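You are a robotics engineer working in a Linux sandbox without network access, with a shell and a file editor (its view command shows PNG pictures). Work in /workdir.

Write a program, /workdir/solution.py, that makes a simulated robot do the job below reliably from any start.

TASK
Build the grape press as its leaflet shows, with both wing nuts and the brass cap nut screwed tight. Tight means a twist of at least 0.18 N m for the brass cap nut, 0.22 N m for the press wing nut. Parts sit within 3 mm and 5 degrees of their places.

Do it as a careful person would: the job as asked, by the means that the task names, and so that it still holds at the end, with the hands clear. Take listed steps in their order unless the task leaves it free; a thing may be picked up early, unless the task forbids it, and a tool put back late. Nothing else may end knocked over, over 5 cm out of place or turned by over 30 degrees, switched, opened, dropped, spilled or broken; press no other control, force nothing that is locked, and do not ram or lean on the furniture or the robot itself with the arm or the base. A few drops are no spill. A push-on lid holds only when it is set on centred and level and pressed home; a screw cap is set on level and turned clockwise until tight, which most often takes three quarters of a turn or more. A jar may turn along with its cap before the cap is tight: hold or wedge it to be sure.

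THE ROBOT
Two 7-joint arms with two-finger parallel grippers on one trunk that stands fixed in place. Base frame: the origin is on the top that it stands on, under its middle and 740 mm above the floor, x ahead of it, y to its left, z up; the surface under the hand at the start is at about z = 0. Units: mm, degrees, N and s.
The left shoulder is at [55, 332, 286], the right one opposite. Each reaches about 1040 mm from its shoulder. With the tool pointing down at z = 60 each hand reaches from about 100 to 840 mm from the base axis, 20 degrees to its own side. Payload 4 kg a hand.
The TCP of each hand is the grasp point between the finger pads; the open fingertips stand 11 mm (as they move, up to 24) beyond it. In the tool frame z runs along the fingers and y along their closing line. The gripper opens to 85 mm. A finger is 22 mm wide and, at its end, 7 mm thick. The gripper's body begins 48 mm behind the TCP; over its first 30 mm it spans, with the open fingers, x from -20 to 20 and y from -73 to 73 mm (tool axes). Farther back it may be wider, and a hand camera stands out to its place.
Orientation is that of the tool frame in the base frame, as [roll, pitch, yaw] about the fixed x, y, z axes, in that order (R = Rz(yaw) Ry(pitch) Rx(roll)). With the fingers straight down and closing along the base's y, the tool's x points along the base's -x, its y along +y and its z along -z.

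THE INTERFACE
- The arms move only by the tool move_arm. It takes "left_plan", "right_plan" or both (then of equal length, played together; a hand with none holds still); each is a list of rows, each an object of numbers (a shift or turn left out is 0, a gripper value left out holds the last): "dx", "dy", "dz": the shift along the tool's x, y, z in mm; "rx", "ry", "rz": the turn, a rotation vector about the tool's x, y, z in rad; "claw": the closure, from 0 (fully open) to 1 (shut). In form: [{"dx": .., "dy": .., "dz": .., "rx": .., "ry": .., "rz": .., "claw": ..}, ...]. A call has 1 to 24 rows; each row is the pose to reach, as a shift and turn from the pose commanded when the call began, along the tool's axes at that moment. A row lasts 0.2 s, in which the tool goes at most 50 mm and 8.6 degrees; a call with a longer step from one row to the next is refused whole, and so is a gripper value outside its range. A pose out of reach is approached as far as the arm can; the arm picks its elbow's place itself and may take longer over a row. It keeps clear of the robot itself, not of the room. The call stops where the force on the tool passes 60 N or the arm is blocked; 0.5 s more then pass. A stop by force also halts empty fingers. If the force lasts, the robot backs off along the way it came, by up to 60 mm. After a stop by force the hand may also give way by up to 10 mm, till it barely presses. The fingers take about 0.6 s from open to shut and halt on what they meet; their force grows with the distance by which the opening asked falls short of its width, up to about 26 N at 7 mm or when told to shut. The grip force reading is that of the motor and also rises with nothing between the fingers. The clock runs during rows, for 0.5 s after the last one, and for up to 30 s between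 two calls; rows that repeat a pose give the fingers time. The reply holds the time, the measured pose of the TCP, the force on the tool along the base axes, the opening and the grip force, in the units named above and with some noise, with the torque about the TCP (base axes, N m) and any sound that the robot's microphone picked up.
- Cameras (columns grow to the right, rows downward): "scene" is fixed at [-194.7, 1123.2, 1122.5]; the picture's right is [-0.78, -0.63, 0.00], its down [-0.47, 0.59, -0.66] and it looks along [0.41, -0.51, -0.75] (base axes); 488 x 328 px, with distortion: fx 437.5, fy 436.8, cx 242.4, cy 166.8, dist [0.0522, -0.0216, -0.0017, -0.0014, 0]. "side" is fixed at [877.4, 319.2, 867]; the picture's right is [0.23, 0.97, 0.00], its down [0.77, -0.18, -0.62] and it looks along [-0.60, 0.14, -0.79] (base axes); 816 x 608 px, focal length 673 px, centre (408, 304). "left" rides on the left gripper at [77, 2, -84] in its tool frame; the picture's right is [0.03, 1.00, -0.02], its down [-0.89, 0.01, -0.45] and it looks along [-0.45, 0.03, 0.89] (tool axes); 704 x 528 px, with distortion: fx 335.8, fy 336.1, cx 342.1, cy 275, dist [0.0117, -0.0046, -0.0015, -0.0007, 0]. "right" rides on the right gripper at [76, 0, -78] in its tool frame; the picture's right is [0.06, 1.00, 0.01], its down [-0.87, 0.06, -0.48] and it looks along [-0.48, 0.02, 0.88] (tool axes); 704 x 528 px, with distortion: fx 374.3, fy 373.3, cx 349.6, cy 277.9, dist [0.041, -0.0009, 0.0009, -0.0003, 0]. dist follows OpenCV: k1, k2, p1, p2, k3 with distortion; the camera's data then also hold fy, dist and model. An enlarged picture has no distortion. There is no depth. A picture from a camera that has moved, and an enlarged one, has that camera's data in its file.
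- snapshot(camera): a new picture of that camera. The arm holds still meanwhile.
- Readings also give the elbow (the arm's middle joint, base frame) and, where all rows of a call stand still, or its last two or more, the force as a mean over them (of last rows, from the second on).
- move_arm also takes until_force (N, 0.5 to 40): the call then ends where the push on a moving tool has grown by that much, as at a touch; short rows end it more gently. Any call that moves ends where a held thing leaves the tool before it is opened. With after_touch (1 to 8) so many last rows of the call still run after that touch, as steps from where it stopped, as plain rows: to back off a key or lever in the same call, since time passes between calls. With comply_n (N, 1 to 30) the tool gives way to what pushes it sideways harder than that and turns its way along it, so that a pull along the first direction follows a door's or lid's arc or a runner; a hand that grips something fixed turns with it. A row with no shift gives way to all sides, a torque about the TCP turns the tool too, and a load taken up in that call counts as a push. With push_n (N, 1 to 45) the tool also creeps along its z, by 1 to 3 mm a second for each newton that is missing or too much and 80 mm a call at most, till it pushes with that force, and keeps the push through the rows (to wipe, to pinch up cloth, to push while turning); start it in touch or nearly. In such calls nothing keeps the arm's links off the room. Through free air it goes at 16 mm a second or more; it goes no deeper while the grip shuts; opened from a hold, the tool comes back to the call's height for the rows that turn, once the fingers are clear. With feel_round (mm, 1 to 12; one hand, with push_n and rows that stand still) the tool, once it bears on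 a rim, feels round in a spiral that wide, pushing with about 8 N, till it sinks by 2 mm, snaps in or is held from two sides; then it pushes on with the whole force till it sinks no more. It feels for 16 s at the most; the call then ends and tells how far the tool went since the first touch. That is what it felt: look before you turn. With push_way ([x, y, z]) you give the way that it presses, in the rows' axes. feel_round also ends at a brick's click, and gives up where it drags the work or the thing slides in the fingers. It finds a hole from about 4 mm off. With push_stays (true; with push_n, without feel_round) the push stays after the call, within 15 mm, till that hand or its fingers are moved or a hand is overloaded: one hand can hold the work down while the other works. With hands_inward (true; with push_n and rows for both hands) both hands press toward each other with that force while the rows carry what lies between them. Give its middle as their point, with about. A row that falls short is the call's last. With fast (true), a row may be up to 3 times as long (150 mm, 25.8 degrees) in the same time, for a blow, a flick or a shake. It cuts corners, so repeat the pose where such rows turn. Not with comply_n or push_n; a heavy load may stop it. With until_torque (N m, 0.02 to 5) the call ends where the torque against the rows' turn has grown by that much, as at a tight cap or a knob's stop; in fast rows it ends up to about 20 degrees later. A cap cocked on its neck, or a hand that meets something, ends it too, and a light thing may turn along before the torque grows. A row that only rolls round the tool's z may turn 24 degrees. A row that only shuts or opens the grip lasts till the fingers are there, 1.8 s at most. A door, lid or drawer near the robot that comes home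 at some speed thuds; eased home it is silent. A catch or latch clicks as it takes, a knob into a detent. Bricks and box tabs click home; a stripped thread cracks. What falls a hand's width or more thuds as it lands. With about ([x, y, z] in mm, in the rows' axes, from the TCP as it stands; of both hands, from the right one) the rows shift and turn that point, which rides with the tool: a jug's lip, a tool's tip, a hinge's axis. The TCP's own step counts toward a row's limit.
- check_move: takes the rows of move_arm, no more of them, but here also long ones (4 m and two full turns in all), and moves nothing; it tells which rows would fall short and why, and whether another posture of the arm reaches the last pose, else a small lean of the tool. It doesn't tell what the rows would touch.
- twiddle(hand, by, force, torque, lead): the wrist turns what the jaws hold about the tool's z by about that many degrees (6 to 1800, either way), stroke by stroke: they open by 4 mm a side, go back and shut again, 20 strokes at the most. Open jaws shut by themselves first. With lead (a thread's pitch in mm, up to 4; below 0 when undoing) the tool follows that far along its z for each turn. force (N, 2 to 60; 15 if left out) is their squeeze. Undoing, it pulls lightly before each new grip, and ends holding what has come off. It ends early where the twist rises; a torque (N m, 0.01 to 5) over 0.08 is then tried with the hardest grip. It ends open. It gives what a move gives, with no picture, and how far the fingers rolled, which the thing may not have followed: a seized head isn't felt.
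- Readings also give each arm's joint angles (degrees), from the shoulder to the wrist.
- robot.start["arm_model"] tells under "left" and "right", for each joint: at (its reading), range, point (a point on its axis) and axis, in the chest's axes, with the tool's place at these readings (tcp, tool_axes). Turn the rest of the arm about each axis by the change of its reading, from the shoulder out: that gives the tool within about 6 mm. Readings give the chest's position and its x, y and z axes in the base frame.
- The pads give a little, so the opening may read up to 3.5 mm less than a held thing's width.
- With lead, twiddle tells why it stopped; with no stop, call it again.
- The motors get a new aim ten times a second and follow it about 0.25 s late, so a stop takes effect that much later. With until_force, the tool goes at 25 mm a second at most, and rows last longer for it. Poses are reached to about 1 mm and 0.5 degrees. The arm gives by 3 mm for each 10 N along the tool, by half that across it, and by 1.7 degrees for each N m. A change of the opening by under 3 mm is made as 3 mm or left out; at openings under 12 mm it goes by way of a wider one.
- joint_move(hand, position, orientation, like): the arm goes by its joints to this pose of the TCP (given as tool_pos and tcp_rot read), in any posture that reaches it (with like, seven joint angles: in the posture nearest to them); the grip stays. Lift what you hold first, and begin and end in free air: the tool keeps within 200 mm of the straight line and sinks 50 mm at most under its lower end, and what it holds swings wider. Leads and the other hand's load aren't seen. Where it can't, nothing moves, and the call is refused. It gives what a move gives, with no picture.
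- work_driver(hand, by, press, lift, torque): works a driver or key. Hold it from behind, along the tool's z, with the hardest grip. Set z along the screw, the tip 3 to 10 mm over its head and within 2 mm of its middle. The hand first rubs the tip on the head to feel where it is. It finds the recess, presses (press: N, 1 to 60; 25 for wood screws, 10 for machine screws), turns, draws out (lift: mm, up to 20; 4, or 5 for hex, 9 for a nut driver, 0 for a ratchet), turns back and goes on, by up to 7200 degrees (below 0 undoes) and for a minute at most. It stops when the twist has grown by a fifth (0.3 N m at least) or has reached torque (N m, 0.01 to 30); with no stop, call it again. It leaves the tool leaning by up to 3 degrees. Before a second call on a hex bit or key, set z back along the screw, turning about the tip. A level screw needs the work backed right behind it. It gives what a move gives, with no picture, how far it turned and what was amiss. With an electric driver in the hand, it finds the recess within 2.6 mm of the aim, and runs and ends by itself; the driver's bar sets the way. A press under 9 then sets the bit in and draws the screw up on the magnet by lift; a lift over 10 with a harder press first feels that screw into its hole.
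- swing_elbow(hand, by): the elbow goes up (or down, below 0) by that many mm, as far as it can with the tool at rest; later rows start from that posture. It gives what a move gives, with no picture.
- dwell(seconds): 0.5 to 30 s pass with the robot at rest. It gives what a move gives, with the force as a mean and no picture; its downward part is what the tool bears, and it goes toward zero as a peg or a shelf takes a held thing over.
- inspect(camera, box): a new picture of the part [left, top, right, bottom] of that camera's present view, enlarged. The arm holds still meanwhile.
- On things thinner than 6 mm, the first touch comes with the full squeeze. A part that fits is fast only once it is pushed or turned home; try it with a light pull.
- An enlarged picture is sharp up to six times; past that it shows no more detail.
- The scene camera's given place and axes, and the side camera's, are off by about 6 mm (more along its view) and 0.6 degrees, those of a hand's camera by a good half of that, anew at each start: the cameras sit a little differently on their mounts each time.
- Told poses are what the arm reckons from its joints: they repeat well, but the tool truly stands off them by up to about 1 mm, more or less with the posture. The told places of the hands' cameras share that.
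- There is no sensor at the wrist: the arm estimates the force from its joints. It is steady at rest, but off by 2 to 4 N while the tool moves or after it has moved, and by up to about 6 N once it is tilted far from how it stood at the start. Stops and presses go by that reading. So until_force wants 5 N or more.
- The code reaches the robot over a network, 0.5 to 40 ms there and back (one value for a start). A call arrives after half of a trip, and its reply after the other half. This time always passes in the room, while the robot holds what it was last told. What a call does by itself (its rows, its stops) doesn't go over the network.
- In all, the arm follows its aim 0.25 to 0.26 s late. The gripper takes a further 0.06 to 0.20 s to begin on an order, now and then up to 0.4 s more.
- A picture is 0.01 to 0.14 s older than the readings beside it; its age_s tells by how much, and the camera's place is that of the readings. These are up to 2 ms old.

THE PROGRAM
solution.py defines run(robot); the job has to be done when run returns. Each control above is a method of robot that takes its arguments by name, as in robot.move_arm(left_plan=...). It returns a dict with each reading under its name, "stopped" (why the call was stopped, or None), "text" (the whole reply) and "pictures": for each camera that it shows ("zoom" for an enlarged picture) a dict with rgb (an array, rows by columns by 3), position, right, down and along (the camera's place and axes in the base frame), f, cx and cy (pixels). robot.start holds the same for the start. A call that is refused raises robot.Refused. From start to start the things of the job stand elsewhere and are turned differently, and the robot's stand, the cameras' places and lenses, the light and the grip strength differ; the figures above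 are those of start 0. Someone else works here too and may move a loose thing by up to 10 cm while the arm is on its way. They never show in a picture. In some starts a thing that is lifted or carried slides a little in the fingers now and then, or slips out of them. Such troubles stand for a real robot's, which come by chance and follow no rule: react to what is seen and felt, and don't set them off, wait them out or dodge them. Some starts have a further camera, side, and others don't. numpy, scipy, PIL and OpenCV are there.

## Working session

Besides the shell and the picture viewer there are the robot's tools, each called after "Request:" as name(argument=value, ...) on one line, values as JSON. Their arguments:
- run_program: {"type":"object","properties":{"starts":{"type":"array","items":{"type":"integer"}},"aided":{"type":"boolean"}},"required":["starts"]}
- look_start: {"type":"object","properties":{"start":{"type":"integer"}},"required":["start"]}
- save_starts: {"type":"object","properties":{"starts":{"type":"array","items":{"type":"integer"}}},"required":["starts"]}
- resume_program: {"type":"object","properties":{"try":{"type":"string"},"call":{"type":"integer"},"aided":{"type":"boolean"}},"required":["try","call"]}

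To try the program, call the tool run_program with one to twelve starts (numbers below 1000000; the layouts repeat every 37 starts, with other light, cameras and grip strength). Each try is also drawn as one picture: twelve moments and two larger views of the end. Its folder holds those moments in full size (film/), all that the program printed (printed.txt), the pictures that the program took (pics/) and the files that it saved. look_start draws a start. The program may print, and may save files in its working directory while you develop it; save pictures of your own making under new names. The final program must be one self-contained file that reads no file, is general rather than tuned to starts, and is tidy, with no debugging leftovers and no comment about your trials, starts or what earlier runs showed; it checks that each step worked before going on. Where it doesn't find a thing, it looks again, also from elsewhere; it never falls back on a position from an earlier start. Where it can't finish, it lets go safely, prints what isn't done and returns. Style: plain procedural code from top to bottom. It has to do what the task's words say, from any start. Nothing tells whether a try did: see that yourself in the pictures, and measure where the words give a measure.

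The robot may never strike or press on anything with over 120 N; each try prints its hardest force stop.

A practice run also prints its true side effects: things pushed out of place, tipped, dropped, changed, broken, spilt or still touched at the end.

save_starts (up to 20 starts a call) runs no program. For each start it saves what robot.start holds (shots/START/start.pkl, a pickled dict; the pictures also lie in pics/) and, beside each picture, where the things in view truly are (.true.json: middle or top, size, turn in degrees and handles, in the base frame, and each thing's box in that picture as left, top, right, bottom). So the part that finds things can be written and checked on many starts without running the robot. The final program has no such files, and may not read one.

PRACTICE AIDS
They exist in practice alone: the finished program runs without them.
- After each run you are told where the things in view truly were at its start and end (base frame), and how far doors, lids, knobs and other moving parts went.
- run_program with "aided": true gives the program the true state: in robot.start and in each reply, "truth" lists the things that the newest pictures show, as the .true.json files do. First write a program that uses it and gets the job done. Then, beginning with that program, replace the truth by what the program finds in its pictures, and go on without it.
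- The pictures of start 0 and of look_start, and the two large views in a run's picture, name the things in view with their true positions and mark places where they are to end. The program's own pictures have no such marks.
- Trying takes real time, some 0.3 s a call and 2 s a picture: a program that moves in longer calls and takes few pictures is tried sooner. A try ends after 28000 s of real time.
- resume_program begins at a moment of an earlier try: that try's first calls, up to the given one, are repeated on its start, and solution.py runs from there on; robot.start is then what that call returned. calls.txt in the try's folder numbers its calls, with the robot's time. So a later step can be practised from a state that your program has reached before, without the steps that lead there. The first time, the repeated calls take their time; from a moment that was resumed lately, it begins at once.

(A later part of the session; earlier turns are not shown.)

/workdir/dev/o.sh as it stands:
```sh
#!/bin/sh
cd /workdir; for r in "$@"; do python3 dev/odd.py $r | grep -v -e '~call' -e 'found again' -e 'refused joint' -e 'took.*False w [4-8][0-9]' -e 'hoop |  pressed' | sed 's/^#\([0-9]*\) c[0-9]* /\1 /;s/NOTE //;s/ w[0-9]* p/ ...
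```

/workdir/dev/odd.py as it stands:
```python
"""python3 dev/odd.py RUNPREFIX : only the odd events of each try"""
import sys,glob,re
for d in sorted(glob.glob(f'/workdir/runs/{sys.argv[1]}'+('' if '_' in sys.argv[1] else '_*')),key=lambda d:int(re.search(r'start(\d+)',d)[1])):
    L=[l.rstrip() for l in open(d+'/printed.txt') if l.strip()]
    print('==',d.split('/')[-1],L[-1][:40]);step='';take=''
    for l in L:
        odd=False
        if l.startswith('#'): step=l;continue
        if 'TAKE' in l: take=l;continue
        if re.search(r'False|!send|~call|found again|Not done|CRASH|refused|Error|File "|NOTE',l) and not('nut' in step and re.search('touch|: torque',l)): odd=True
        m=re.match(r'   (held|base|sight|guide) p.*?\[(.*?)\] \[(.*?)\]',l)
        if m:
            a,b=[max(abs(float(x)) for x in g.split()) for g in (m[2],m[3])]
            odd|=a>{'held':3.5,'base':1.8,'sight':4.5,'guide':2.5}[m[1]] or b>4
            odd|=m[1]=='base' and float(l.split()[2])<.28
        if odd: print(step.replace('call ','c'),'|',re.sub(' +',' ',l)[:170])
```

Request:
run_program(starts=[135,136,137,138,139,140,141,142,143,144,145,146])

```text
start 135: the program ran to its end; ended at 1572 s after 748 calls; force stops 0; side effects: none; picture: runs/064_start135/film.png
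truly, at the start (base frame, mm): grape press base middle [287.0, 20.0, 88.0], turned -164.0 degrees; strainer disc middle [307.0, -254.0, 8.0], turned -179.0 degrees; oak stave middle [475.0, 181.0, 53.0], turned 146.0 degrees; oak stave middle [497.0, 213.0, 53.0], turned 146.0 degrees; oak stave middle [519.0, 246.0, 53.0], turned 147.0 degrees; oak stave middle [540.0, 279.0, 53.0], turned 146.0 degrees; oak stave middle [562.0, 311.0, 53.0], turned 146.0 degrees; oak stave middle [526.0, 146.0, 53.0], turned 146.0 degrees; oak stave middle [548.0, 179.0, 53.0], turned 146.0 degrees; oak stave middle [570.0, 212.0, 53.0], turned 146.0 degrees; oak stave middle [592.0, 245.0, 53.0], turned 146.0 degrees; oak stave middle [613.0, 277.0, 53.0], turned 146.0 degrees; basket hoop middle [464.0, -228.0, 12.0], turned -88.0 degrees; press crossbar middle [247.0, 245.0, 44.0], turned -13.0 degrees; spindle handle middle [469.0, -7.0, 4.0], turned -84.0 degrees; thick washer middle [111.0, -252.0, 1.0], turned 66.0 degrees
truly, at the end (base frame, mm): grape press base middle [287.0, 20.0, 88.0], turned -164.0 degrees; strainer disc middle [290.0, 10.0, 36.0], turned 126.0 degrees; oak stave middle [237.0, -5.0, 72.0], turned 106.0 degrees; oak stave middle [238.0, 29.0, 72.0], turned 70.0 degrees; oak stave middle [259.0, 55.0, 72.0], turned -146.0 degrees; oak stave middle [341.0, -8.0, 72.0], turned -110.0 degrees; oak stave middle [320.0, -35.0, 72.0], turned -146.0 degrees; oak stave middle [342.0, 25.0, 72.0], turned -74.0 degrees; oak stave middle [323.0, 53.0, 72.0], turned 142.0 degrees; oak stave middle [287.0, -44.0, 72.0], turned 178.0 degrees; oak stave middle [257.0, -32.0, 72.0], turned 143.0 degrees; oak stave middle [291.0, 64.0, 72.0], turned -2.0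 degrees; basket hoop middle [290.0, 10.0, 122.0], turned -163.0 degrees; press crossbar middle [289.0, 11.0, 152.0], turned 16.0 degrees; spindle handle middle [289.0, 11.0, 185.0], turned 16.0 degrees; thick washer middle [381.0, 38.0, 165.0], turned -161.0 degrees

start 136: the program ran to its end; ended at 2230 s after 958 calls; force stops 0; side effects: none; picture: runs/064_start136/film.png
truly, at the start (base frame, mm): grape press base middle [368.0, -1.0, 92.0], turned -87.0 degrees; strainer disc middle [182.0, 57.0, 4.0], turned 126.0 degrees; oak stave middle [269.0, 299.0, 54.0], turned -112.0 degrees; oak stave middle [311.0, 286.0, 54.0], turned 72.0 degrees; oak stave middle [352.0, 272.0, 54.0], turned 72.0 degrees; oak stave middle [393.0, 258.0, 54.0], turned 72.0 degrees; oak stave middle [434.0, 245.0, 54.0], turned 72.0 degrees; oak stave middle [248.0, 235.0, 54.0], turned 72.0 degrees; oak stave middle [289.0, 221.0, 54.0], turned 72.0 degrees; oak stave middle [330.0, 207.0, 54.0], turned 72.0 degrees; oak stave middle [371.0, 194.0, 54.0], turned 72.0 degrees; oak stave middle [413.0, 180.0, 54.0], turned 72.0 degrees; basket hoop middle [448.0, -251.0, 9.0], turned -83.0 degrees; press crossbar middle [606.0, 301.0, 44.0], turned -104.0 degrees; spindle handle middle [496.0, -105.0, -1.0], turned -149.0 degrees; thick washer middle [280.0, -217.0, -4.0], turned -17.0 degrees
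truly, at the end (base frame, mm): grape press base middle [367.0, 0.0, 92.0], turned -86.0 degrees; strainer disc middle [379.0, 1.0, 35.0], turned -171.0 degrees; oak stave middle [410.0, 51.0, 74.0], turned 148.0 degrees; oak stave middle [433.0, 22.0, 74.0], turned -68.0 degrees; oak stave middle [323.0, -22.0, 74.0], turned 112.0 degrees; oak stave middle [340.0, 46.0, 74.0], turned -140.0 degrees; oak stave middle [374.0, 60.0, 74.0], turned 4.0 degrees; oak stave middle [416.0, -46.0, 74.0], turned 40.0 degrees; oak stave middle [436.0, -14.0, 74.0], turned 76.0 degrees; oak stave middle [347.0, -50.0, 74.0], turned 148.0 degrees; oak stave middle [320.0, 15.0, 74.0], turned -104.0 degrees; oak stave middle [382.0, -59.0, 74.0], turned -177.0 degrees; basket hoop middle [379.0, 1.0, 130.0], turned 93.0 degrees; press crossbar middle [378.0, 1.0, 163.0], turned -86.0 degrees; spindle handle middle [379.0, 0.0, 199.0], turned 94.0 degrees; thick washer middle [386.0, -105.0, 177.0], turned -65.0 degrees

start 137: the program ran to its end; ended at 1636 s after 791 calls; force stops 0; side effects: none; picture: runs/064_start137/film.png
truly, at the start (base frame, mm): grape press base middle [184.0, 550.0, 88.0], turned -4.0 degrees; strainer disc middle [-15.0, 514.0, 7.0], turned 114.0 degrees; oak stave middle [-12.0, 756.0, 53.0], turned 122.0 degrees; oak stave middle [22.0, 778.0, 53.0], turned 122.0 degrees; oak stave middle [55.0, 799.0, 53.0], turned 122.0 degrees; oak stave middle [89.0, 820.0, 53.0], turned 122.0 degrees; oak stave middle [123.0, 841.0, 53.0], turned 122.0 degrees; oak stave middle [22.0, 704.0, 53.0], turned 122.0 degrees; oak stave middle [55.0, 725.0, 53.0], turned 122.0 degrees; oak stave middle [89.0, 746.0, 53.0], turned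 122.0 degrees; oak stave middle [122.0, 767.0, 53.0], turned 122.0 degrees; oak stave middle [156.0, 789.0, 53.0], turned 125.0 degrees; basket hoop middle [418.0, 380.0, 12.0], turned 3.0 degrees; press crossbar middle [439.0, 867.0, 44.0], turned 149.0 degrees; spindle handle middle [416.0, 514.0, 3.0], turned 65.0 degrees; thick washer middle [270.0, 384.0, 0.0], turned -27.0 degrees
truly, at the end (base frame, mm): grape press base middle [184.0, 551.0, 88.0], turned -4.0 degrees; strainer disc middle [184.0, 561.0, 36.0], turned 101.0 degrees; oak stave middle [130.0, 564.0, 72.0], turned -93.0 degrees; oak stave middle [139.0, 531.0, 72.0], turned -58.0 degrees; oak stave middle [240.0, 557.0, 72.0], turned -94.0 degrees; oak stave middle [164.0, 510.0, 72.0], turned -22.0 degrees; oak stave middle [143.0, 595.0, 72.0], turned -130.0 degrees; oak stave middle [198.0, 507.0, 72.0], turned -166.0 degrees; oak stave middle [232.0, 590.0, 72.0], turned -57.0 degrees; oak stave middle [205.0, 611.0, 72.0], turned 158.0 degrees; oak stave middle [227.0, 525.0, 72.0], turned 50.0 degrees; oak stave middle [172.0, 614.0, 72.0], turned 14.0 degrees; basket hoop middle [186.0, 561.0, 122.0], turned -3.0 degrees; press crossbar middle [184.0, 560.0, 152.0], turned 176.0 degrees; spindle handle middle [184.0, 560.0, 186.0], turned -4.0 degrees; thick washer middle [89.0, 567.0, 166.0], turned 0.0 degrees

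start 138: the program ran to its end; ended at 1692 s after 779 calls; force stops 0; side effects: none; picture: runs/064_start138/film.png
truly, at the start (base frame, mm): grape press base middle [306.0, -44.0, 96.0], turned 21.0 degrees; strainer disc middle [273.0, -366.0, 9.0], turned -162.0 degrees; oak stave middle [99.0, 192.0, 58.0], turned 89.0 degrees; oak stave middle [141.0, 191.0, 58.0], turned 89.0 degrees; oak stave middle [184.0, 190.0, 58.0], turned -89.0 degrees; oak stave middle [226.0, 189.0, 58.0], turned 89.0 degrees; oak stave middle [269.0, 188.0, 58.0], turned 89.0 degrees; oak stave middle [97.0, 125.0, 58.0], turned 89.0 degrees; oak stave middle [140.0, 124.0, 58.0], turned 89.0 degrees; oak stave middle [182.0, 123.0, 58.0], turned 89.0 degrees; oak stave middle [225.0, 122.0, 58.0], turned 85.0 degrees; oak stave middle [267.0, 121.0, 58.0], turned 89.0 degrees; basket hoop middle [420.0, -259.0, 14.0], turned 61.0 degrees; press crossbar middle [493.0, 176.0, 48.0], turned -74.0 degrees; spindle handle middle [445.0, -34.0, 4.0], turned -96.0 degrees; thick washer middle [441.0, -359.0, 1.0], turned -4.0 degrees
truly, at the end (base frame, mm): grape press base middle [307.0, -43.0, 96.0], turned 21.0 degrees; strainer disc middle [304.0, -33.0, 39.0], turned -12.0 degrees; oak stave middle [335.0, 16.0, 78.0], turned -33.0 degrees; oak stave middle [358.0, -12.0, 78.0], turned -70.0 degrees; oak stave middle [267.0, 13.0, 78.0], turned -141.0 degrees; oak stave middle [359.0, -48.0, 78.0], turned -105.0 degrees; oak stave middle [300.0, 26.0, 78.0], turned -177.0 degrees; oak stave middle [271.0, -82.0, 78.0], turned -33.0 degrees; oak stave middle [247.0, -18.0, 78.0], turned 75.0 degrees; oak stave middle [306.0, -92.0, 78.0],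 turned 3.0 degrees; oak stave middle [248.0, -53.0, 78.0], turned -70.0 degrees; oak stave middle [340.0, -78.0, 78.0], turned 39.0 degrees; basket hoop middle [303.0, -33.0, 132.0], turned 20.0 degrees; press crossbar middle [304.0, -33.0, 164.0], turned 21.0 degrees; spindle handle middle [304.0, -33.0, 200.0], turned -159.0 degrees; thick washer middle [207.0, -69.0, 179.0], turned 127.0 degrees

start 139: the program ran to its end; ended at 1547 s after 773 calls; force stops 0; side effects: none; picture: runs/064_start139/film.png
truly, at the start (base frame, mm): grape press base middle [332.0, 252.0, 89.0], turned -122.0 degrees; strainer disc middle [237.0, 55.0, 6.0], turned -102.0 degrees; oak stave middle [217.0, 512.0, 53.0], turned 90.0 degrees; oak stave middle [258.0, 512.0, 53.0], turned 90.0 degrees; oak stave middle [298.0, 512.0, 53.0], turned -88.0 degrees; oak stave middle [339.0, 513.0, 53.0], turned 90.0 degrees; oak stave middle [380.0, 513.0, 53.0], turned 90.0 degrees; oak stave middle [217.0, 448.0, 53.0], turned 90.0 degrees; oak stave middle [240.0, 447.0, 53.0], turned 92.0 degrees; oak stave middle [278.0, 465.0, 53.0], turned 101.0 degrees; oak stave middle [340.0, 448.0, 53.0], turned 90.0 degrees; oak stave middle [381.0, 449.0, 53.0], turned 90.0 degrees; basket hoop middle [453.0, 10.0, 10.0], turned -98.0 degrees; press crossbar middle [575.0, 443.0, 43.0], turned -113.0 degrees; spindle handle middle [546.0, 214.0, 1.0], turned 10.0 degrees; thick washer middle [282.0, -106.0, -2.0], turned 176.0 degrees
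truly, at the end (base frame, mm): grape press base middle [331.0, 252.0, 89.0], turned -122.0 degrees; strainer disc middle [340.0, 247.0, 35.0], turned 66.0 degrees; oak stave middle [310.0, 199.0, 72.0], turned 146.0 degrees; oak stave middle [336.0, 303.0, 72.0], turned -176.0 degrees; oak stave middle [376.0, 204.0, 72.0], turned -140.0 degrees; oak stave middle [344.0, 190.0, 72.0], turned -178.0 degrees; oak stave middle [395.0, 232.0, 72.0], turned -104.0 degrees; oak stave middle [370.0, 294.0, 72.0], turned -32.0 degrees; oak stave middle [288.0, 226.0, 72.0], turned -68.0 degrees; oak stave middle [304.0, 290.0, 72.0], turned 39.0 degrees; oak stave middle [286.0, 260.0, 72.0], turned 76.0 degrees; oak stave middle [392.0, 268.0, 72.0], turned 112.0 degrees; basket hoop middle [342.0, 247.0, 124.0], turned -125.0 degrees; press crossbar middle [340.0, 246.0, 155.0], turned -123.0 degrees; spindle handle middle [340.0, 246.0, 190.0], turned 57.0 degrees; thick washer middle [394.0, 331.0, 169.0], turned 31.0 degrees

start 140: the program ran to its end; ended at 1729 s after 813 calls; force stops 0; side effects: none; picture: runs/064_start140/film.png
truly, at the start (base frame, mm): grape press base middle [279.0, 340.0, 93.0], turned -86.0 degrees; strainer disc middle [219.0, 98.0, 4.0], turned -70.0 degrees; oak stave middle [625.0, 527.0, 54.0], turned -84.0 degrees; oak stave middle [582.0, 522.0, 54.0], turned -84.0 degrees; oak stave middle [538.0, 517.0, 54.0], turned -84.0 degrees; oak stave middle [495.0, 513.0, 54.0], turned -84.0 degrees; oak stave middle [451.0, 508.0, 54.0], turned -84.0 degrees; oak stave middle [618.0, 595.0, 54.0], turned -84.0 degrees; oak stave middle [574.0, 590.0, 54.0], turned -84.0 degrees; oak stave middle [531.0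, 585.0, 54.0], turned -84.0 degrees; oak stave middle [487.0, 581.0, 54.0], turned -84.0 degrees; oak stave middle [444.0, 576.0, 54.0], turned -84.0 degrees; basket hoop middle [442.0, 26.0, 9.0], turned -78.0 degrees; press crossbar middle [191.0, 530.0, 44.0], turned 160.0 degrees; spindle handle middle [466.0, 168.0, -1.0], turned 125.0 degrees; thick washer middle [110.0, 24.0, -4.0], turned -174.0 degrees
truly, at the end (base frame, mm): grape press base middle [279.0, 340.0, 93.0], turned -86.0 degrees; strainer disc middle [290.0, 341.0, 36.0], turned -166.0 degrees; oak stave middle [234.0, 319.0, 75.0], turned 112.0 degrees; oak stave middle [286.0, 401.0, 75.0], turned -175.0 degrees; oak stave middle [232.0, 356.0, 75.0], turned -104.0 degrees; oak stave middle [346.0, 363.0, 75.0], turned -68.0 degrees; oak stave middle [322.0, 392.0, 75.0], turned -32.0 degrees; oak stave middle [294.0, 281.0, 75.0], turned 4.0 degrees; oak stave middle [329.0, 295.0, 75.0], turned 40.0 degrees; oak stave middle [348.0, 327.0, 75.0], turned 76.0 degrees; oak stave middle [258.0, 290.0, 75.0], turned 148.0 degrees; oak stave middle [251.0, 388.0, 75.0], turned -139.0 degrees; basket hoop middle [290.0, 341.0, 131.0], turned 95.0 degrees; press crossbar middle [290.0, 342.0, 164.0], turned 94.0 degrees; spindle handle middle [290.0, 342.0, 201.0], turned 94.0 degrees; thick washer middle [298.0, 235.0, 179.0], turned 167.0 degrees

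start 141: the program ran to its end; ended at 1589 s after 740 calls; force stops 0; side effects: none; picture: runs/064_start141/film.png
truly, at the start (base frame, mm): grape press base middle [293.0, 72.0, 90.0], turned 62.0 degrees; strainer disc middle [274.0, -134.0, 10.0], turned -94.0 degrees; oak stave middle [243.0, 317.0, 55.0], turned 70.0 degrees; oak stave middle [280.0, 303.0, 55.0], turned 70.0 degrees; oak stave middle [318.0, 290.0, 55.0], turned 70.0 degrees; oak stave middle [355.0, 277.0, 55.0], turned 70.0 degrees; oak stave middle [392.0, 264.0, 55.0], turned 70.0 degrees; oak stave middle [222.0, 258.0, 55.0], turned 70.0 degrees; oak stave middle [260.0, 245.0, 55.0], turned 70.0 degrees; oak stave middle [297.0, 231.0, 55.0], turned 70.0 degrees; oak stave middle [334.0, 218.0, 55.0], turned 70.0 degrees; oak stave middle [371.0, 205.0, 55.0], turned 70.0 degrees; basket hoop middle [417.0, -201.0, 14.0], turned -99.0 degrees; press crossbar middle [512.0, 254.0, 46.0], turned -90.0 degrees; spindle handle middle [410.0, 35.0, 5.0], turned -108.0 degrees; thick washer middle [160.0, 170.0, 2.0], turned 7.0 degrees
truly, at the end (base frame, mm): grape press base middle [293.0, 72.0, 90.0], turned 62.0 degrees; strainer disc middle [284.0, 76.0, 38.0], turned 79.0 degrees; oak stave middle [322.0, 38.0, 74.0], turned 44.0 degrees; oak stave middle [259.0, 28.0, 74.0], turned -27.0 degrees; oak stave middle [338.0, 67.0, 74.0], turned 80.0 degrees; oak stave middle [333.0, 101.0, 74.0], turned -64.0 degrees; oak stave middle [235.0, 52.0, 74.0], turned 116.0 degrees; oak stave middle [276.0, 130.0, 74.0], turned -172.0 degrees; oak stave middle [292.0, 22.0, 74.0], turned 8.0 degrees; oak stave middle [246.0, 115.0, 74.0], turned 45.0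 degrees; oak stave middle [230.0, 85.0, 74.0], turned 80.0 degrees; oak stave middle [310.0, 125.0, 74.0], turned -27.0 degrees; basket hoop middle [284.0, 76.0, 124.0], turned 63.0 degrees; press crossbar middle [285.0, 75.0, 154.0], turned 62.0 degrees; spindle handle middle [285.0, 75.0, 188.0], turned -118.0 degrees; thick washer middle [328.0, 161.0, 168.0], turned 170.0 degrees

start 142: the program ran to its end; ended at 2459 s after 1050 calls; force stops 0; side effects: none; picture: runs/064_start142/film.png
truly, at the start (base frame, mm): grape press base middle [240.0, -62.0, 86.0], turned 1.0 degrees; strainer disc middle [223.0, -322.0, 6.0], turned 4.0 degrees; oak stave middle [518.0, 281.0, 51.0], turned 19.0 degrees; oak stave middle [531.0, 244.0, 51.0], turned 19.0 degrees; oak stave middle [544.0, 206.0, 51.0], turned 19.0 degrees; oak stave middle [556.0, 168.0, 51.0], turned 19.0 degrees; oak stave middle [569.0, 131.0, 51.0], turned 19.0 degrees; oak stave middle [459.0, 261.0, 51.0], turned 19.0 degrees; oak stave middle [472.0, 224.0, 51.0], turned 19.0 degrees; oak stave middle [485.0, 186.0, 51.0], turned 19.0 degrees; oak stave middle [497.0, 149.0, 51.0], turned -161.0 degrees; oak stave middle [510.0, 111.0, 51.0], turned -163.0 degrees; basket hoop middle [399.0, -327.0, 10.0], turned 64.0 degrees; press crossbar middle [196.0, 127.0, 42.0], turned 5.0 degrees; spindle handle middle [453.0, -5.0, 1.0], turned -141.0 degrees; thick washer middle [511.0, -171.0, -2.0], turned 10.0 degrees
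truly, at the end (base frame, mm): grape press base middle [240.0, -62.0, 86.0], turned 1.0 degrees; strainer disc middle [240.0, -52.0, 34.0], turned -152.0 degrees; oak stave middle [257.0, -103.0, 70.0], turned 19.0 degrees; oak stave middle [283.0, -18.0, 70.0], turned -53.0 degrees; oak stave middle [284.0, -83.0, 70.0], turned 55.0 degrees; oak stave middle [256.0, 1.0, 70.0], turned -17.0 degrees; oak stave middle [196.0, -85.0, 70.0], turned -53.0 degrees; oak stave middle [185.0, -53.0, 70.0], turned 91.0 degrees; oak stave middle [224.0, -104.0, 70.0], turned -17.0 degrees; oak stave middle [294.0, -50.0, 70.0], turned 91.0 degrees; oak stave middle [195.0, -20.0, 70.0], turned -126.0 degrees; oak stave middle [222.0, 0.0, 70.0], turned -161.0 degrees; basket hoop middle [240.0, -52.0, 120.0], turned 1.0 degrees; press crossbar middle [240.0, -52.0, 150.0], turned -179.0 degrees; spindle handle middle [240.0, -51.0, 184.0], turned 1.0 degrees; thick washer middle [336.0, -50.0, 164.0], turned -28.0 degrees

start 143: the program ran to its end; ended at 1958 s after 865 calls; force stops 0; side effects: none; picture: runs/064_start143/film.png
truly, at the start (base frame, mm): grape press base middle [328.0, 49.0, 84.0], turned -102.0 degrees; strainer disc middle [185.0, -215.0, 5.0], turned 64.0 degrees; oak stave middle [247.0, 285.0, 50.0], turned 84.0 degrees; oak stave middle [285.0, 281.0, 50.0], turned 84.0 degrees; oak stave middle [324.0, 278.0, 50.0], turned 84.0 degrees; oak stave middle [363.0, 274.0, 50.0], turned 84.0 degrees; oak stave middle [401.0, 270.0, 50.0], turned 84.0 degrees; oak stave middle [241.0, 224.0, 50.0], turned 84.0 degrees; oak stave middle [279.0, 221.0, 50.0], turned -99.0 degrees; oak stave middle [318.0, 217.0, 50.0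], turned -98.0 degrees; oak stave middle [357.0, 213.0, 50.0], turned 84.0 degrees; oak stave middle [395.0, 209.0, 50.0], turned 84.0 degrees; basket hoop middle [427.0, -241.0, 9.0], turned -104.0 degrees; press crossbar middle [535.0, 194.0, 41.0], turned -109.0 degrees; spindle handle middle [459.0, -152.0, 1.0], turned -32.0 degrees; thick washer middle [193.0, -65.0, -2.0], turned 142.0 degrees
truly, at the end (base frame, mm): grape press base middle [328.0, 49.0, 84.0], turned -102.0 degrees; strainer disc middle [337.0, 46.0, 33.0], turned -107.0 degrees; oak stave middle [284.0, 41.0, 68.0], turned -84.0 degrees; oak stave middle [348.0, 99.0, 68.0], turned -12.0 degrees; oak stave middle [326.0, -6.0, 68.0], turned -12.0 degrees; oak stave middle [315.0, 95.0, 68.0], turned 24.0 degrees; oak stave middle [291.0, 73.0, 68.0], turned -120.0 degrees; oak stave middle [384.0, 21.0, 68.0], turned 60.0 degrees; oak stave middle [298.0, 11.0, 68.0], turned 132.0 degrees; oak stave middle [359.0, -2.0, 68.0], turned -156.0 degrees; oak stave middle [390.0, 53.0, 68.0], turned 97.0 degrees; oak stave middle [377.0, 83.0, 68.0], turned -48.0 degrees; basket hoop middle [337.0, 46.0, 118.0], turned -101.0 degrees; press crossbar middle [337.0, 47.0, 147.0], turned -102.0 degrees; spindle handle middle [337.0, 47.0, 180.0], turned 78.0 degrees; thick washer middle [357.0, 140.0, 161.0], turned -71.0 degrees

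start 144: the program ran to its end; ended at 1645 s after 794 calls; force stops 0; side effects: none; picture: runs/064_start144/film.png
truly, at the start (base frame, mm): grape press base middle [197.0, -22.0, 84.0], turned -56.0 degrees; strainer disc middle [72.0, -196.0, 2.0], turned 72.0 degrees; oak stave middle [504.0, 273.0, 48.0], turned -49.0 degrees; oak stave middle [474.0, 247.0, 48.0], turned -49.0 degrees; oak stave middle [444.0, 221.0, 48.0], turned -46.0 degrees; oak stave middle [413.0, 195.0, 48.0], turned -49.0 degrees; oak stave middle [383.0, 168.0, 48.0], turned 130.0 degrees; oak stave middle [463.0, 321.0, 48.0], turned -49.0 degrees; oak stave middle [433.0, 295.0, 48.0], turned -49.0 degrees; oak stave middle [402.0, 269.0, 48.0], turned -49.0 degrees; oak stave middle [372.0, 243.0, 48.0], turned -49.0 degrees; oak stave middle [341.0, 216.0, 48.0], turned -49.0 degrees; basket hoop middle [452.0, -213.0, 6.0], turned -43.0 degrees; press crossbar middle [179.0, 167.0, 39.0], turned 30.0 degrees; spindle handle middle [329.0, 69.0, -3.0], turned 103.0 degrees; thick washer middle [294.0, -325.0, -6.0], turned 59.0 degrees
truly, at the end (base frame, mm): grape press base middle [196.0, -22.0, 84.0], turned -56.0 degrees; strainer disc middle [204.0, -17.0, 31.0], turned 6.0 degrees; oak stave middle [173.0, 29.0, 67.0], turned -146.0 degrees; oak stave middle [258.0, -2.0, 67.0], turned 106.0 degrees; oak stave middle [206.0, 39.0, 67.0], turned 177.0 degrees; oak stave middle [151.0, -32.0, 67.0], turned -74.0 degrees; oak stave middle [235.0, -63.0, 67.0], turned -146.0 degrees; oak stave middle [152.0, 3.0, 67.0], turned -111.0 degrees; oak stave middle [256.0, -36.0, 67.0], turned 70.0 degrees; oak stave middle [202.0, -72.0,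 67.0], turned -2.0 degrees; oak stave middle [170.0, -60.0, 67.0], turned -38.0 degrees; oak stave middle [239.0, 26.0, 67.0], turned -38.0 degrees; basket hoop middle [204.0, -17.0, 118.0], turned -55.0 degrees; press crossbar middle [204.0, -17.0, 149.0], turned -56.0 degrees; spindle handle middle [204.0, -18.0, 183.0], turned 124.0 degrees; thick washer middle [259.0, -99.0, 163.0], turned 179.0 degrees

start 145: the program ran to its end; ended at 1806 s after 840 calls; force stops 0; side effects: none; picture: runs/064_start145/film.png
truly, at the start (base frame, mm): grape press base middle [326.0, 1.0, 98.0], turned -78.0 degrees; strainer disc middle [276.0, -245.0, 11.0], turned -82.0 degrees; oak stave middle [148.0, 273.0, 60.0], turned 86.0 degrees; oak stave middle [191.0, 270.0, 60.0], turned 86.0 degrees; oak stave middle [234.0, 268.0, 60.0], turned 86.0 degrees; oak stave middle [277.0, 265.0, 60.0], turned 86.0 degrees; oak stave middle [320.0, 262.0, 60.0], turned 86.0 degrees; oak stave middle [144.0, 206.0, 60.0], turned 86.0 degrees; oak stave middle [187.0, 203.0, 60.0], turned -97.0 degrees; oak stave middle [230.0, 200.0, 60.0], turned 86.0 degrees; oak stave middle [272.0, 198.0, 60.0], turned -94.0 degrees; oak stave middle [315.0, 195.0, 60.0], turned 83.0 degrees; basket hoop middle [454.0, -250.0, 16.0], turned -66.0 degrees; press crossbar middle [580.0, 217.0, 50.0], turned -153.0 degrees; spindle handle middle [506.0, -65.0, 6.0], turned -38.0 degrees; thick washer middle [103.0, -1.0, 3.0], turned 76.0 degrees
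truly, at the end (base frame, mm): grape press base middle [327.0, 0.0, 98.0], turned -78.0 degrees; strainer disc middle [338.0, 2.0, 42.0], turned 130.0 degrees; oak stave middle [396.0, -4.0, 81.0], turned 84.0 degrees; oak stave middle [325.0, 60.0, 81.0], turned 12.0 degrees; oak stave middle [349.0, -56.0, 81.0], turned -168.0 degrees; oak stave middle [293.0, 42.0, 81.0], turned 48.0 degrees; oak stave middle [313.0, -52.0, 81.0], turned 155.0 degrees; oak stave middle [388.0, 32.0, 81.0], turned -60.0 degrees; oak stave middle [381.0, -37.0, 81.0], turned -132.0 degrees; oak stave middle [361.0, 57.0, 81.0], turned -24.0 degrees; oak stave middle [286.0, -27.0, 81.0], turned -60.0 degrees; oak stave middle [278.0, 8.0, 81.0], turned -96.0 degrees; basket hoop middle [337.0, 2.0, 135.0], turned 102.0 degrees; press crossbar middle [337.0, 2.0, 168.0], turned 101.0 degrees; spindle handle middle [337.0, 1.0, 204.0], turned -78.0 degrees; thick washer middle [359.0, -99.0, 183.0], turned -13.0 degrees

start 146: the program ran to its end; ended at 1605 s after 785 calls; force stops 0; side effects: none; picture: runs/064_start146/film.png
truly, at the start (base frame, mm): grape press base middle [356.0, 39.0, 92.0], turned -85.0 degrees; strainer disc middle [111.0, -69.0, 8.0], turned 69.0 degrees; oak stave middle [468.0, 176.0, 55.0], turned 165.0 degrees; oak stave middle [478.0, 216.0, 55.0], turned 165.0 degrees; oak stave middle [489.0, 255.0, 55.0], turned 165.0 degrees; oak stave middle [500.0, 295.0, 55.0], turned 165.0 degrees; oak stave middle [497.0, 319.0, 55.0], turned 167.0 degrees; oak stave middle [530.0, 178.0, 55.0], turned 167.0 degrees; oak stave middle [541.0, 199.0, 55.0], turned 167.0 degrees; oak stave middle [552.0, 238.0, 55.0],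 turned 165.0 degrees; oak stave middle [562.0, 278.0, 55.0], turned -15.0 degrees; oak stave middle [573.0, 318.0, 55.0], turned 165.0 degrees; basket hoop middle [425.0, -228.0, 12.0], turned -99.0 degrees; press crossbar middle [308.0, 306.0, 46.0], turned 166.0 degrees; spindle handle middle [503.0, -30.0, 3.0], turned 76.0 degrees; thick washer middle [200.0, -234.0, 0.0], turned 155.0 degrees
truly, at the end (base frame, mm): grape press base middle [356.0, 39.0, 92.0], turned -85.0 degrees; strainer disc middle [366.0, 39.0, 37.0], turned 135.0 degrees; oak stave middle [329.0, 82.0, 75.0], turned 41.0 degrees; oak stave middle [395.0, 88.0, 75.0], turned 149.0 degrees; oak stave middle [404.0, -3.0, 75.0], turned 42.0 degrees; oak stave middle [418.0, 62.0, 75.0], turned 113.0 degrees; oak stave middle [361.0, 96.0, 75.0], turned -175.0 degrees; oak stave middle [422.0, 27.0, 75.0], turned -103.0 degrees; oak stave middle [372.0, -17.0, 75.0], turned -175.0 degrees; oak stave middle [337.0, -9.0, 75.0], turned 149.0 degrees; oak stave middle [311.0, 52.0, 75.0], turned -103.0 degrees; oak stave middle [314.0, 17.0, 75.0], turned 113.0 degrees; basket hoop middle [366.0, 39.0, 127.0], turned 95.0 degrees; press crossbar middle [366.0, 39.0, 158.0], turned 95.0 degrees; spindle handle middle [366.0, 40.0, 193.0], turned -85.0 degrees; thick washer middle [357.0, 138.0, 172.0], turned -157.0 degrees
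```

```bash
cd /workdir; grep -H "Not done\|CRASH" runs/064_*/printed.txt; dev/o.sh 064 | grep -v " tw t" | head -100; for r in runs/064_*; do echo $r $(grep "   tw t" $r/printed.txt | sed 's/.*rolled: \([0-9]*\).0 strokes: [0-9]*/\1/;s/ stopped: the twist.*/*/' | cut -c1-40); done
```

```text
== 064_start135 [t1572 p176] END
2 stave | held p48 0.61 sh 0.91 [-0.3 0.4 -3.8] [ 0.9 -0.1 -0.1] w -0.3
7 stave | held p78 0.60 sh 0.77 [-0.7 0.1 -5.1] [-0.1 -0.7 -0.3] w -0.1
10 stave | held p96 0.45 sh 0.77 [-0.4 0.6 -4.8] [ 0.2 -0.5 -0.8] w -0.1
14 washer | left 4 row 4: the held thing left the tool (227.0 -300.6 64.4 y-90.2 l0.2)
14 washer | sight p119 True 0.83 sh 1.00 [7.9 3.9 0.1] [ 0. -0. -0.]
15 wing nut | held p130 0.71 sh 0.96 [ 1. -0.2 -0. ] [0. 0.2 6.6] w -0.4
== 064_start136 [t2230 p230] END
15 wing nut | tight False 9.7/-4/11
15 wing nut | sight p129 False 0.25 sh 1.00 [ 5.3 -2.2 0.2] [ 0.1 -0.4 -8.3]
15 wing nut | [t932 p136] search [374. 104.] p130 0.16 [372 105 192] L12 p133 0.01 [ 184 -200 -2] L0
15 wing nut | [t967 p140] search [374. 102.] p136 0.24/0.6 [552 158 -1] L11
15 wing nut | [t1023 p144] search [194. 102.] p140 0.17/0.6 [108 289 3] L75
15 wing nut | [t1076 p148] search [374. -78.] p144 0.09/0.6 [284 -8 30] L7
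15 wing nut | [t1129 p152] search [374. 282.] p148 0.18/0.6 [394 117 16] L107
15 wing nut | [t1230 p159] search [554. 102.] p152 0.40 [553 162 -2] L124 p156 0.48 [553 162 -2] L124
15 wing nut | [t1293 p164] search [546. 155.] p161 0.03 [550 160 -2] L124
15 wing nut | [t1375 p171] search [530. 122.] p164 0.56 [538 132 -2] L0 p168 0.73 [538 132 -3] L0
15 wing nut | base p173 0.62 sh 0.83 [2.4 2.7 0.1] [-0. 0. 0.]
16 wing nut | base p196 0.72 sh 0.83 [ 0.1 -3.3 -0. ] [0. 0. 0.]
18 cap nut | guide p220 0.52 sh 1.00 [ 2.5 -1.3 2.8] [0.1 0.1 0. ]
18 cap nut | guide p222 0.33 sh 1.00 [ 3.2 -1.5 1.5] [-0.1 -0.1 0. ]
== 064_start137 [t1636 p179] END
== 064_start138 [t1692 p179] END
17 handle | base p165 0.47 sh 0.21 [ 1.9 -0. 0. ] [ 0. -0. 0.]
18 cap nut | guide p169 0.32 sh 1.00 [ 3.3 -1.9 2.8] [-0.1 -0.1 0. ]
== 064_start139 [t1547 p180] END
3 stave | held p52 0.49 sh 0.93 [-0.3 1.9 -4.8] [2.1 0.2 0. ] w -0.0
12 crossbar | held p108 0.36 sh 0.84 [-0.2 0.1 -4.3] [0. 0. 0.7] w 0.2
== 064_start140 [t1729 p191] END
5 stave | left 10 until_force row 10: touch (254.9 391.0 121.0 y40.8 l21.4)
11 hoop | left 24 until_force row 20: touch (353.1 346.6 153.9 y94.6 l2.0)
14 washer | base p117 0.18 sh 0.02 [0. 0. 0.] [ 0. 0. -0.]
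15 wing nut | took t796.0 False w 14.5 0.0 [0.2, 0.6, 0.4]
16 wing nut | sight p142 False 0.01 sh 1.00 [-0. 0.1 0. ] [-0. 0. 8.1]
16 wing nut | [t1021 p146] search [305. 136.] p143 0.02 [303 138 -1] L0
16 wing nut | [t1097 p153] search [305. 136.] p146 0.47 [211 126 -1] L0 p150 0.69 [212 126 1] L0
== 064_start141 [t1589 p170] END
1 stave | held p40 0.58 sh 0.91 [ 0.6 0.6 -4.7] [-0.8 -0.1 0. ] w 0.0
4 stave | right 10 row 10 (row 10: the arm would meet the other arm; short by 8.0 mm and 2.0 degrees) (228.4 256.0 359.5 y73.8 l0.2) [ 72 48 -10 23 8 
4 stave | right 2 row 2 (row 2: the arm would meet the other arm; short by 8.0 mm and 0.0 degrees) (225.8 254.2 360.3 y71.6 l0.3) [ 72 47 -10 25 8 108
4 stave | took t346.6 False w 30.6 0.0 [-0.4, -2.0, 1.2]
10 stave | held p94 0.65 sh 0.73 [-5.2 -0.1 -1.9] [0. 3.3 0. ] w 0.0
== 064_start142 [t2459 p243] END
0 strainer | took t202.0 False w 14.1 0.1 [-1.1, -2.1, 0.8]
0 strainer | sight p32 False 0.01 sh 1.00 [-1.7 -1.3 0.1] [-0. -0. -0.]
0 strainer | [t241 p36] search [ 223. -322.] p33 0.01 [ 221 -320 -1] L0
0 strainer | [t320 p43] search [ 223. -322.] p36 0.63 [ 153 -252 0] L0 p40 0.71 [ 152 -252 -1] L0
6 stave | held p83 0.42 sh 0.83 [ 0.7 -0.4 -5.7] [-0.2 -0.6 0.3] w -0.2
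7 stave | left 8 row 6: the held thing left the tool (310.6 26.3 359.1 y47.6 l0.4)
7 stave | [t645 p90] search [498. 149.] p87 0.08/0.8 [497 145 42] L0
7 stave | [t718 p97] search [310. 26.] p90 0.61 [415 83 0] L90 p94 0.63 [416 83 -1] L90
16 wing nut | base p175 0.76 sh 0.73 [-2.1 0.5 0.1] [ 0. 0. -0.]
18 cap nut | left 10 row 5 (row 5: the arm would meet the other arm; short by 6.0 mm and 0.0 degrees) (114.0 -215.7 217.0 y135.5 l6.9) [ 58 45 -57 77 
18 cap nut | left 5 row 1 (row 1: the arm would meet the other arm; short by 39.0 mm and 4.0 degrees) (114.2 -215.6 217.0 y135.5 l7.0) [ 58 44 -57 78 
18 cap nut | left 5 row 1 (row 1: the arm would meet the other arm; short by 39.0 mm and 4.0 degrees) (114.2 -215.6 216.9 y135.5 l7.0) [ 58 45 -57 78 
18 cap nut | left 5 row 1 (row 1: the arm would meet the other arm; short by 39.0 mm and 4.0 degrees) (114.2 -215.6 216.9 y135.5 l7.0) [ 58 45 -57 78 
18 cap nut | [t1694 p205] search [ 59. -216.] p202 0.02 [ 60 -215 1] L0
18 cap nut | [t1817 p212] search [ 114. -215.] p205 0.66 [ 141 -228 7] L180 p209 0.86 [ 142 -229 6] L180
18 cap nut | left 5 until_force row 3: the held thing left the tool (440.2 -151.3 77.6 y-157.7 l0.4)
18 cap nut | [t1922 p217] search [ 140. -228.] p214 0.01 [ 139 -228 7] L180
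18 cap nut | [t1992 p224] search [ 440. -151.] p217 0.41 [ 409 -150 7] L90 p221 0.53 [ 409 -150 7] L90
18 cap nut | [t2057 p229] search [ 405. -150.] p226 0.01 [ 411 -151 8] L90
18 cap nut | [t2155 p236] search [165. 173.] p229 0.54 [168 173 1] L0 p233 0.72 [167 173 1] L0
== 064_start143 [t1958 p205] END
17 handle | took t1465.0 False w 14.3 0.0 [2.1, 0.3, 0.0]
17 handle | sight p181 False 0.02 sh 1.00 [-8.4 3.4 0. ] [-0. 0. 0.4]
17 handle | [t1495 p185] search [ 458. -152.] p182 0.01 [ 459 -152 1] L0
17 handle | [t1582 p192] search [ 458. -152.] p185 0.47 [ 409 -202 0] L0 p189 0.50 [ 409 -202 0] L0
== 064_start144 [t1645 p185] END
4 stave | held p60 0.31 sh 0.90 [-4.7 0.1 -4.4] [ 0.6 8.1 -0.3] w 0.1
4 stave | left 8 until_force row 8: touch (194.8 -71.6 149.2 y-1.6 l8.3)
4 stave | held p63 0.35 sh 0.93 [ 7.2 1.7 -9.8] [ 0.7 -7. 0.5] w 0.1
5 stave | left 9 until_force row 9: touch (152.1 -33.0 119.5 y-73.3 l0.5)
15 wing nut | held p130 0.66 sh 0.97 [ 0.4 0. -0.1] [-0.3 -0.6 -7.5] w -0.2
15 wing nut | tight False 5.2/-21/19
15 wing nut | sight p132 True 0.78 sh 0.97 [3.6 0.1 0.4] [ 0.1 0.8 -14.9]
== 064_start145 [t1806 p190] END
5 stave | held p66 0.31 sh 0.93 [-4.7 -0.4 -8.9] [-0. 4.1 0.4] w -0.2
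11 hoop | held p105 0.57 sh 0.61 [-0.2 0.5 -8.4] [1.9 0.1 0.1] w 0.1
11 hoop | pressed p107 0.49 [-2.4 0.1 2.5] [-0.4 0.3 0. ] w 5.2
11 hoop | pressed p108 0.49 [ 0.7 -0.3 0.2] [-0.1 -0.1 -0. ] w 5.2
12 crossbar | left 15 until_force row 15: touch (336.7 3.5 188.0 y-78.0 l0.4)
13 washer | left 8 row 5: the held thing left the tool (192.2 -320.0 217.9 y11.8 l6.5)
13 washer | [t886 p121] search [ 173. -320.] p118 0.74 [ 176 -322 4] L0
14 washer | left 9 row 1: the held thing left the tool (103.4 -2.2 73.9 y-10.1 l9.7)
14 washer | sight p129 True 0.75 sh 1.00 [-2.6 -4.9 0.2] [0. 0. 0.]
15 wing nut | base p138 0.74 sh 0.74 [-2.1 -0.1 0.1] [0. 0. 0.]
== 064_start146 [t1604 p186] END
2 stave | held p52 0.50 sh 0.83 [ 0.2 -2.5 -4.5] [-1.9 -0.2 -0.1] w -0.2
11 hoop | held p106 0.58 sh 0.69 [ 0.4 1. -13.4] [ 2.1 -0.5 0.1] w -0.1
12 crossbar | right 14 until_force row 5: touch (365.5 40.3 207.6 y-85.0 l0.5)
17 handle | held p177 0.46 sh 1.00 [-0.2 0.2 -4.3] [0. 0.1 0. ] w 0.6
runs/064_start135 300 60 300 60 300 60 300 60 300 60 300 60 2* 60 26* 60
runs/064_start136 300 60 300 60 300 60 300 60 300 60 300 60 180* 1* 0* 2*
runs/064_start137 300 60 300 60 300 60 300 60 300 60 300 60 230* 60 1* 60
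runs/064_start138 300 60 300 60 300 60 300 60 300 60 300 60 50* 1* 0* 0*
runs/064_start139 300 60 300 60 300 60 300 60 300 60 159* 60 0* 60
runs/064_start140 300 60 300 60 300 60 300 60 300 60 174* 2* 0* 1*
runs/064_start141 300 60 300 60 300 60 300 60 300 60 300 60 300 60 71* 60 1* 60
runs/064_start142 300 60 300 60 300 60 300 60 300 60 73* 60 22* 60
runs/064_start143 300 60 300 60 300 60 300 60 300 60 215* 1* 0* 60
runs/064_start144 300 60 300 60 300 60 300 60 300 60 227* 60 0* 60
runs/064_start145 300 60 300 60 300 60 300 60 300 60 300 60 300 60 73* 60 2* 60
runs/064_start146 300 60 300 60 300 60 300 60 300 60 165* 21* 0* 1*
```

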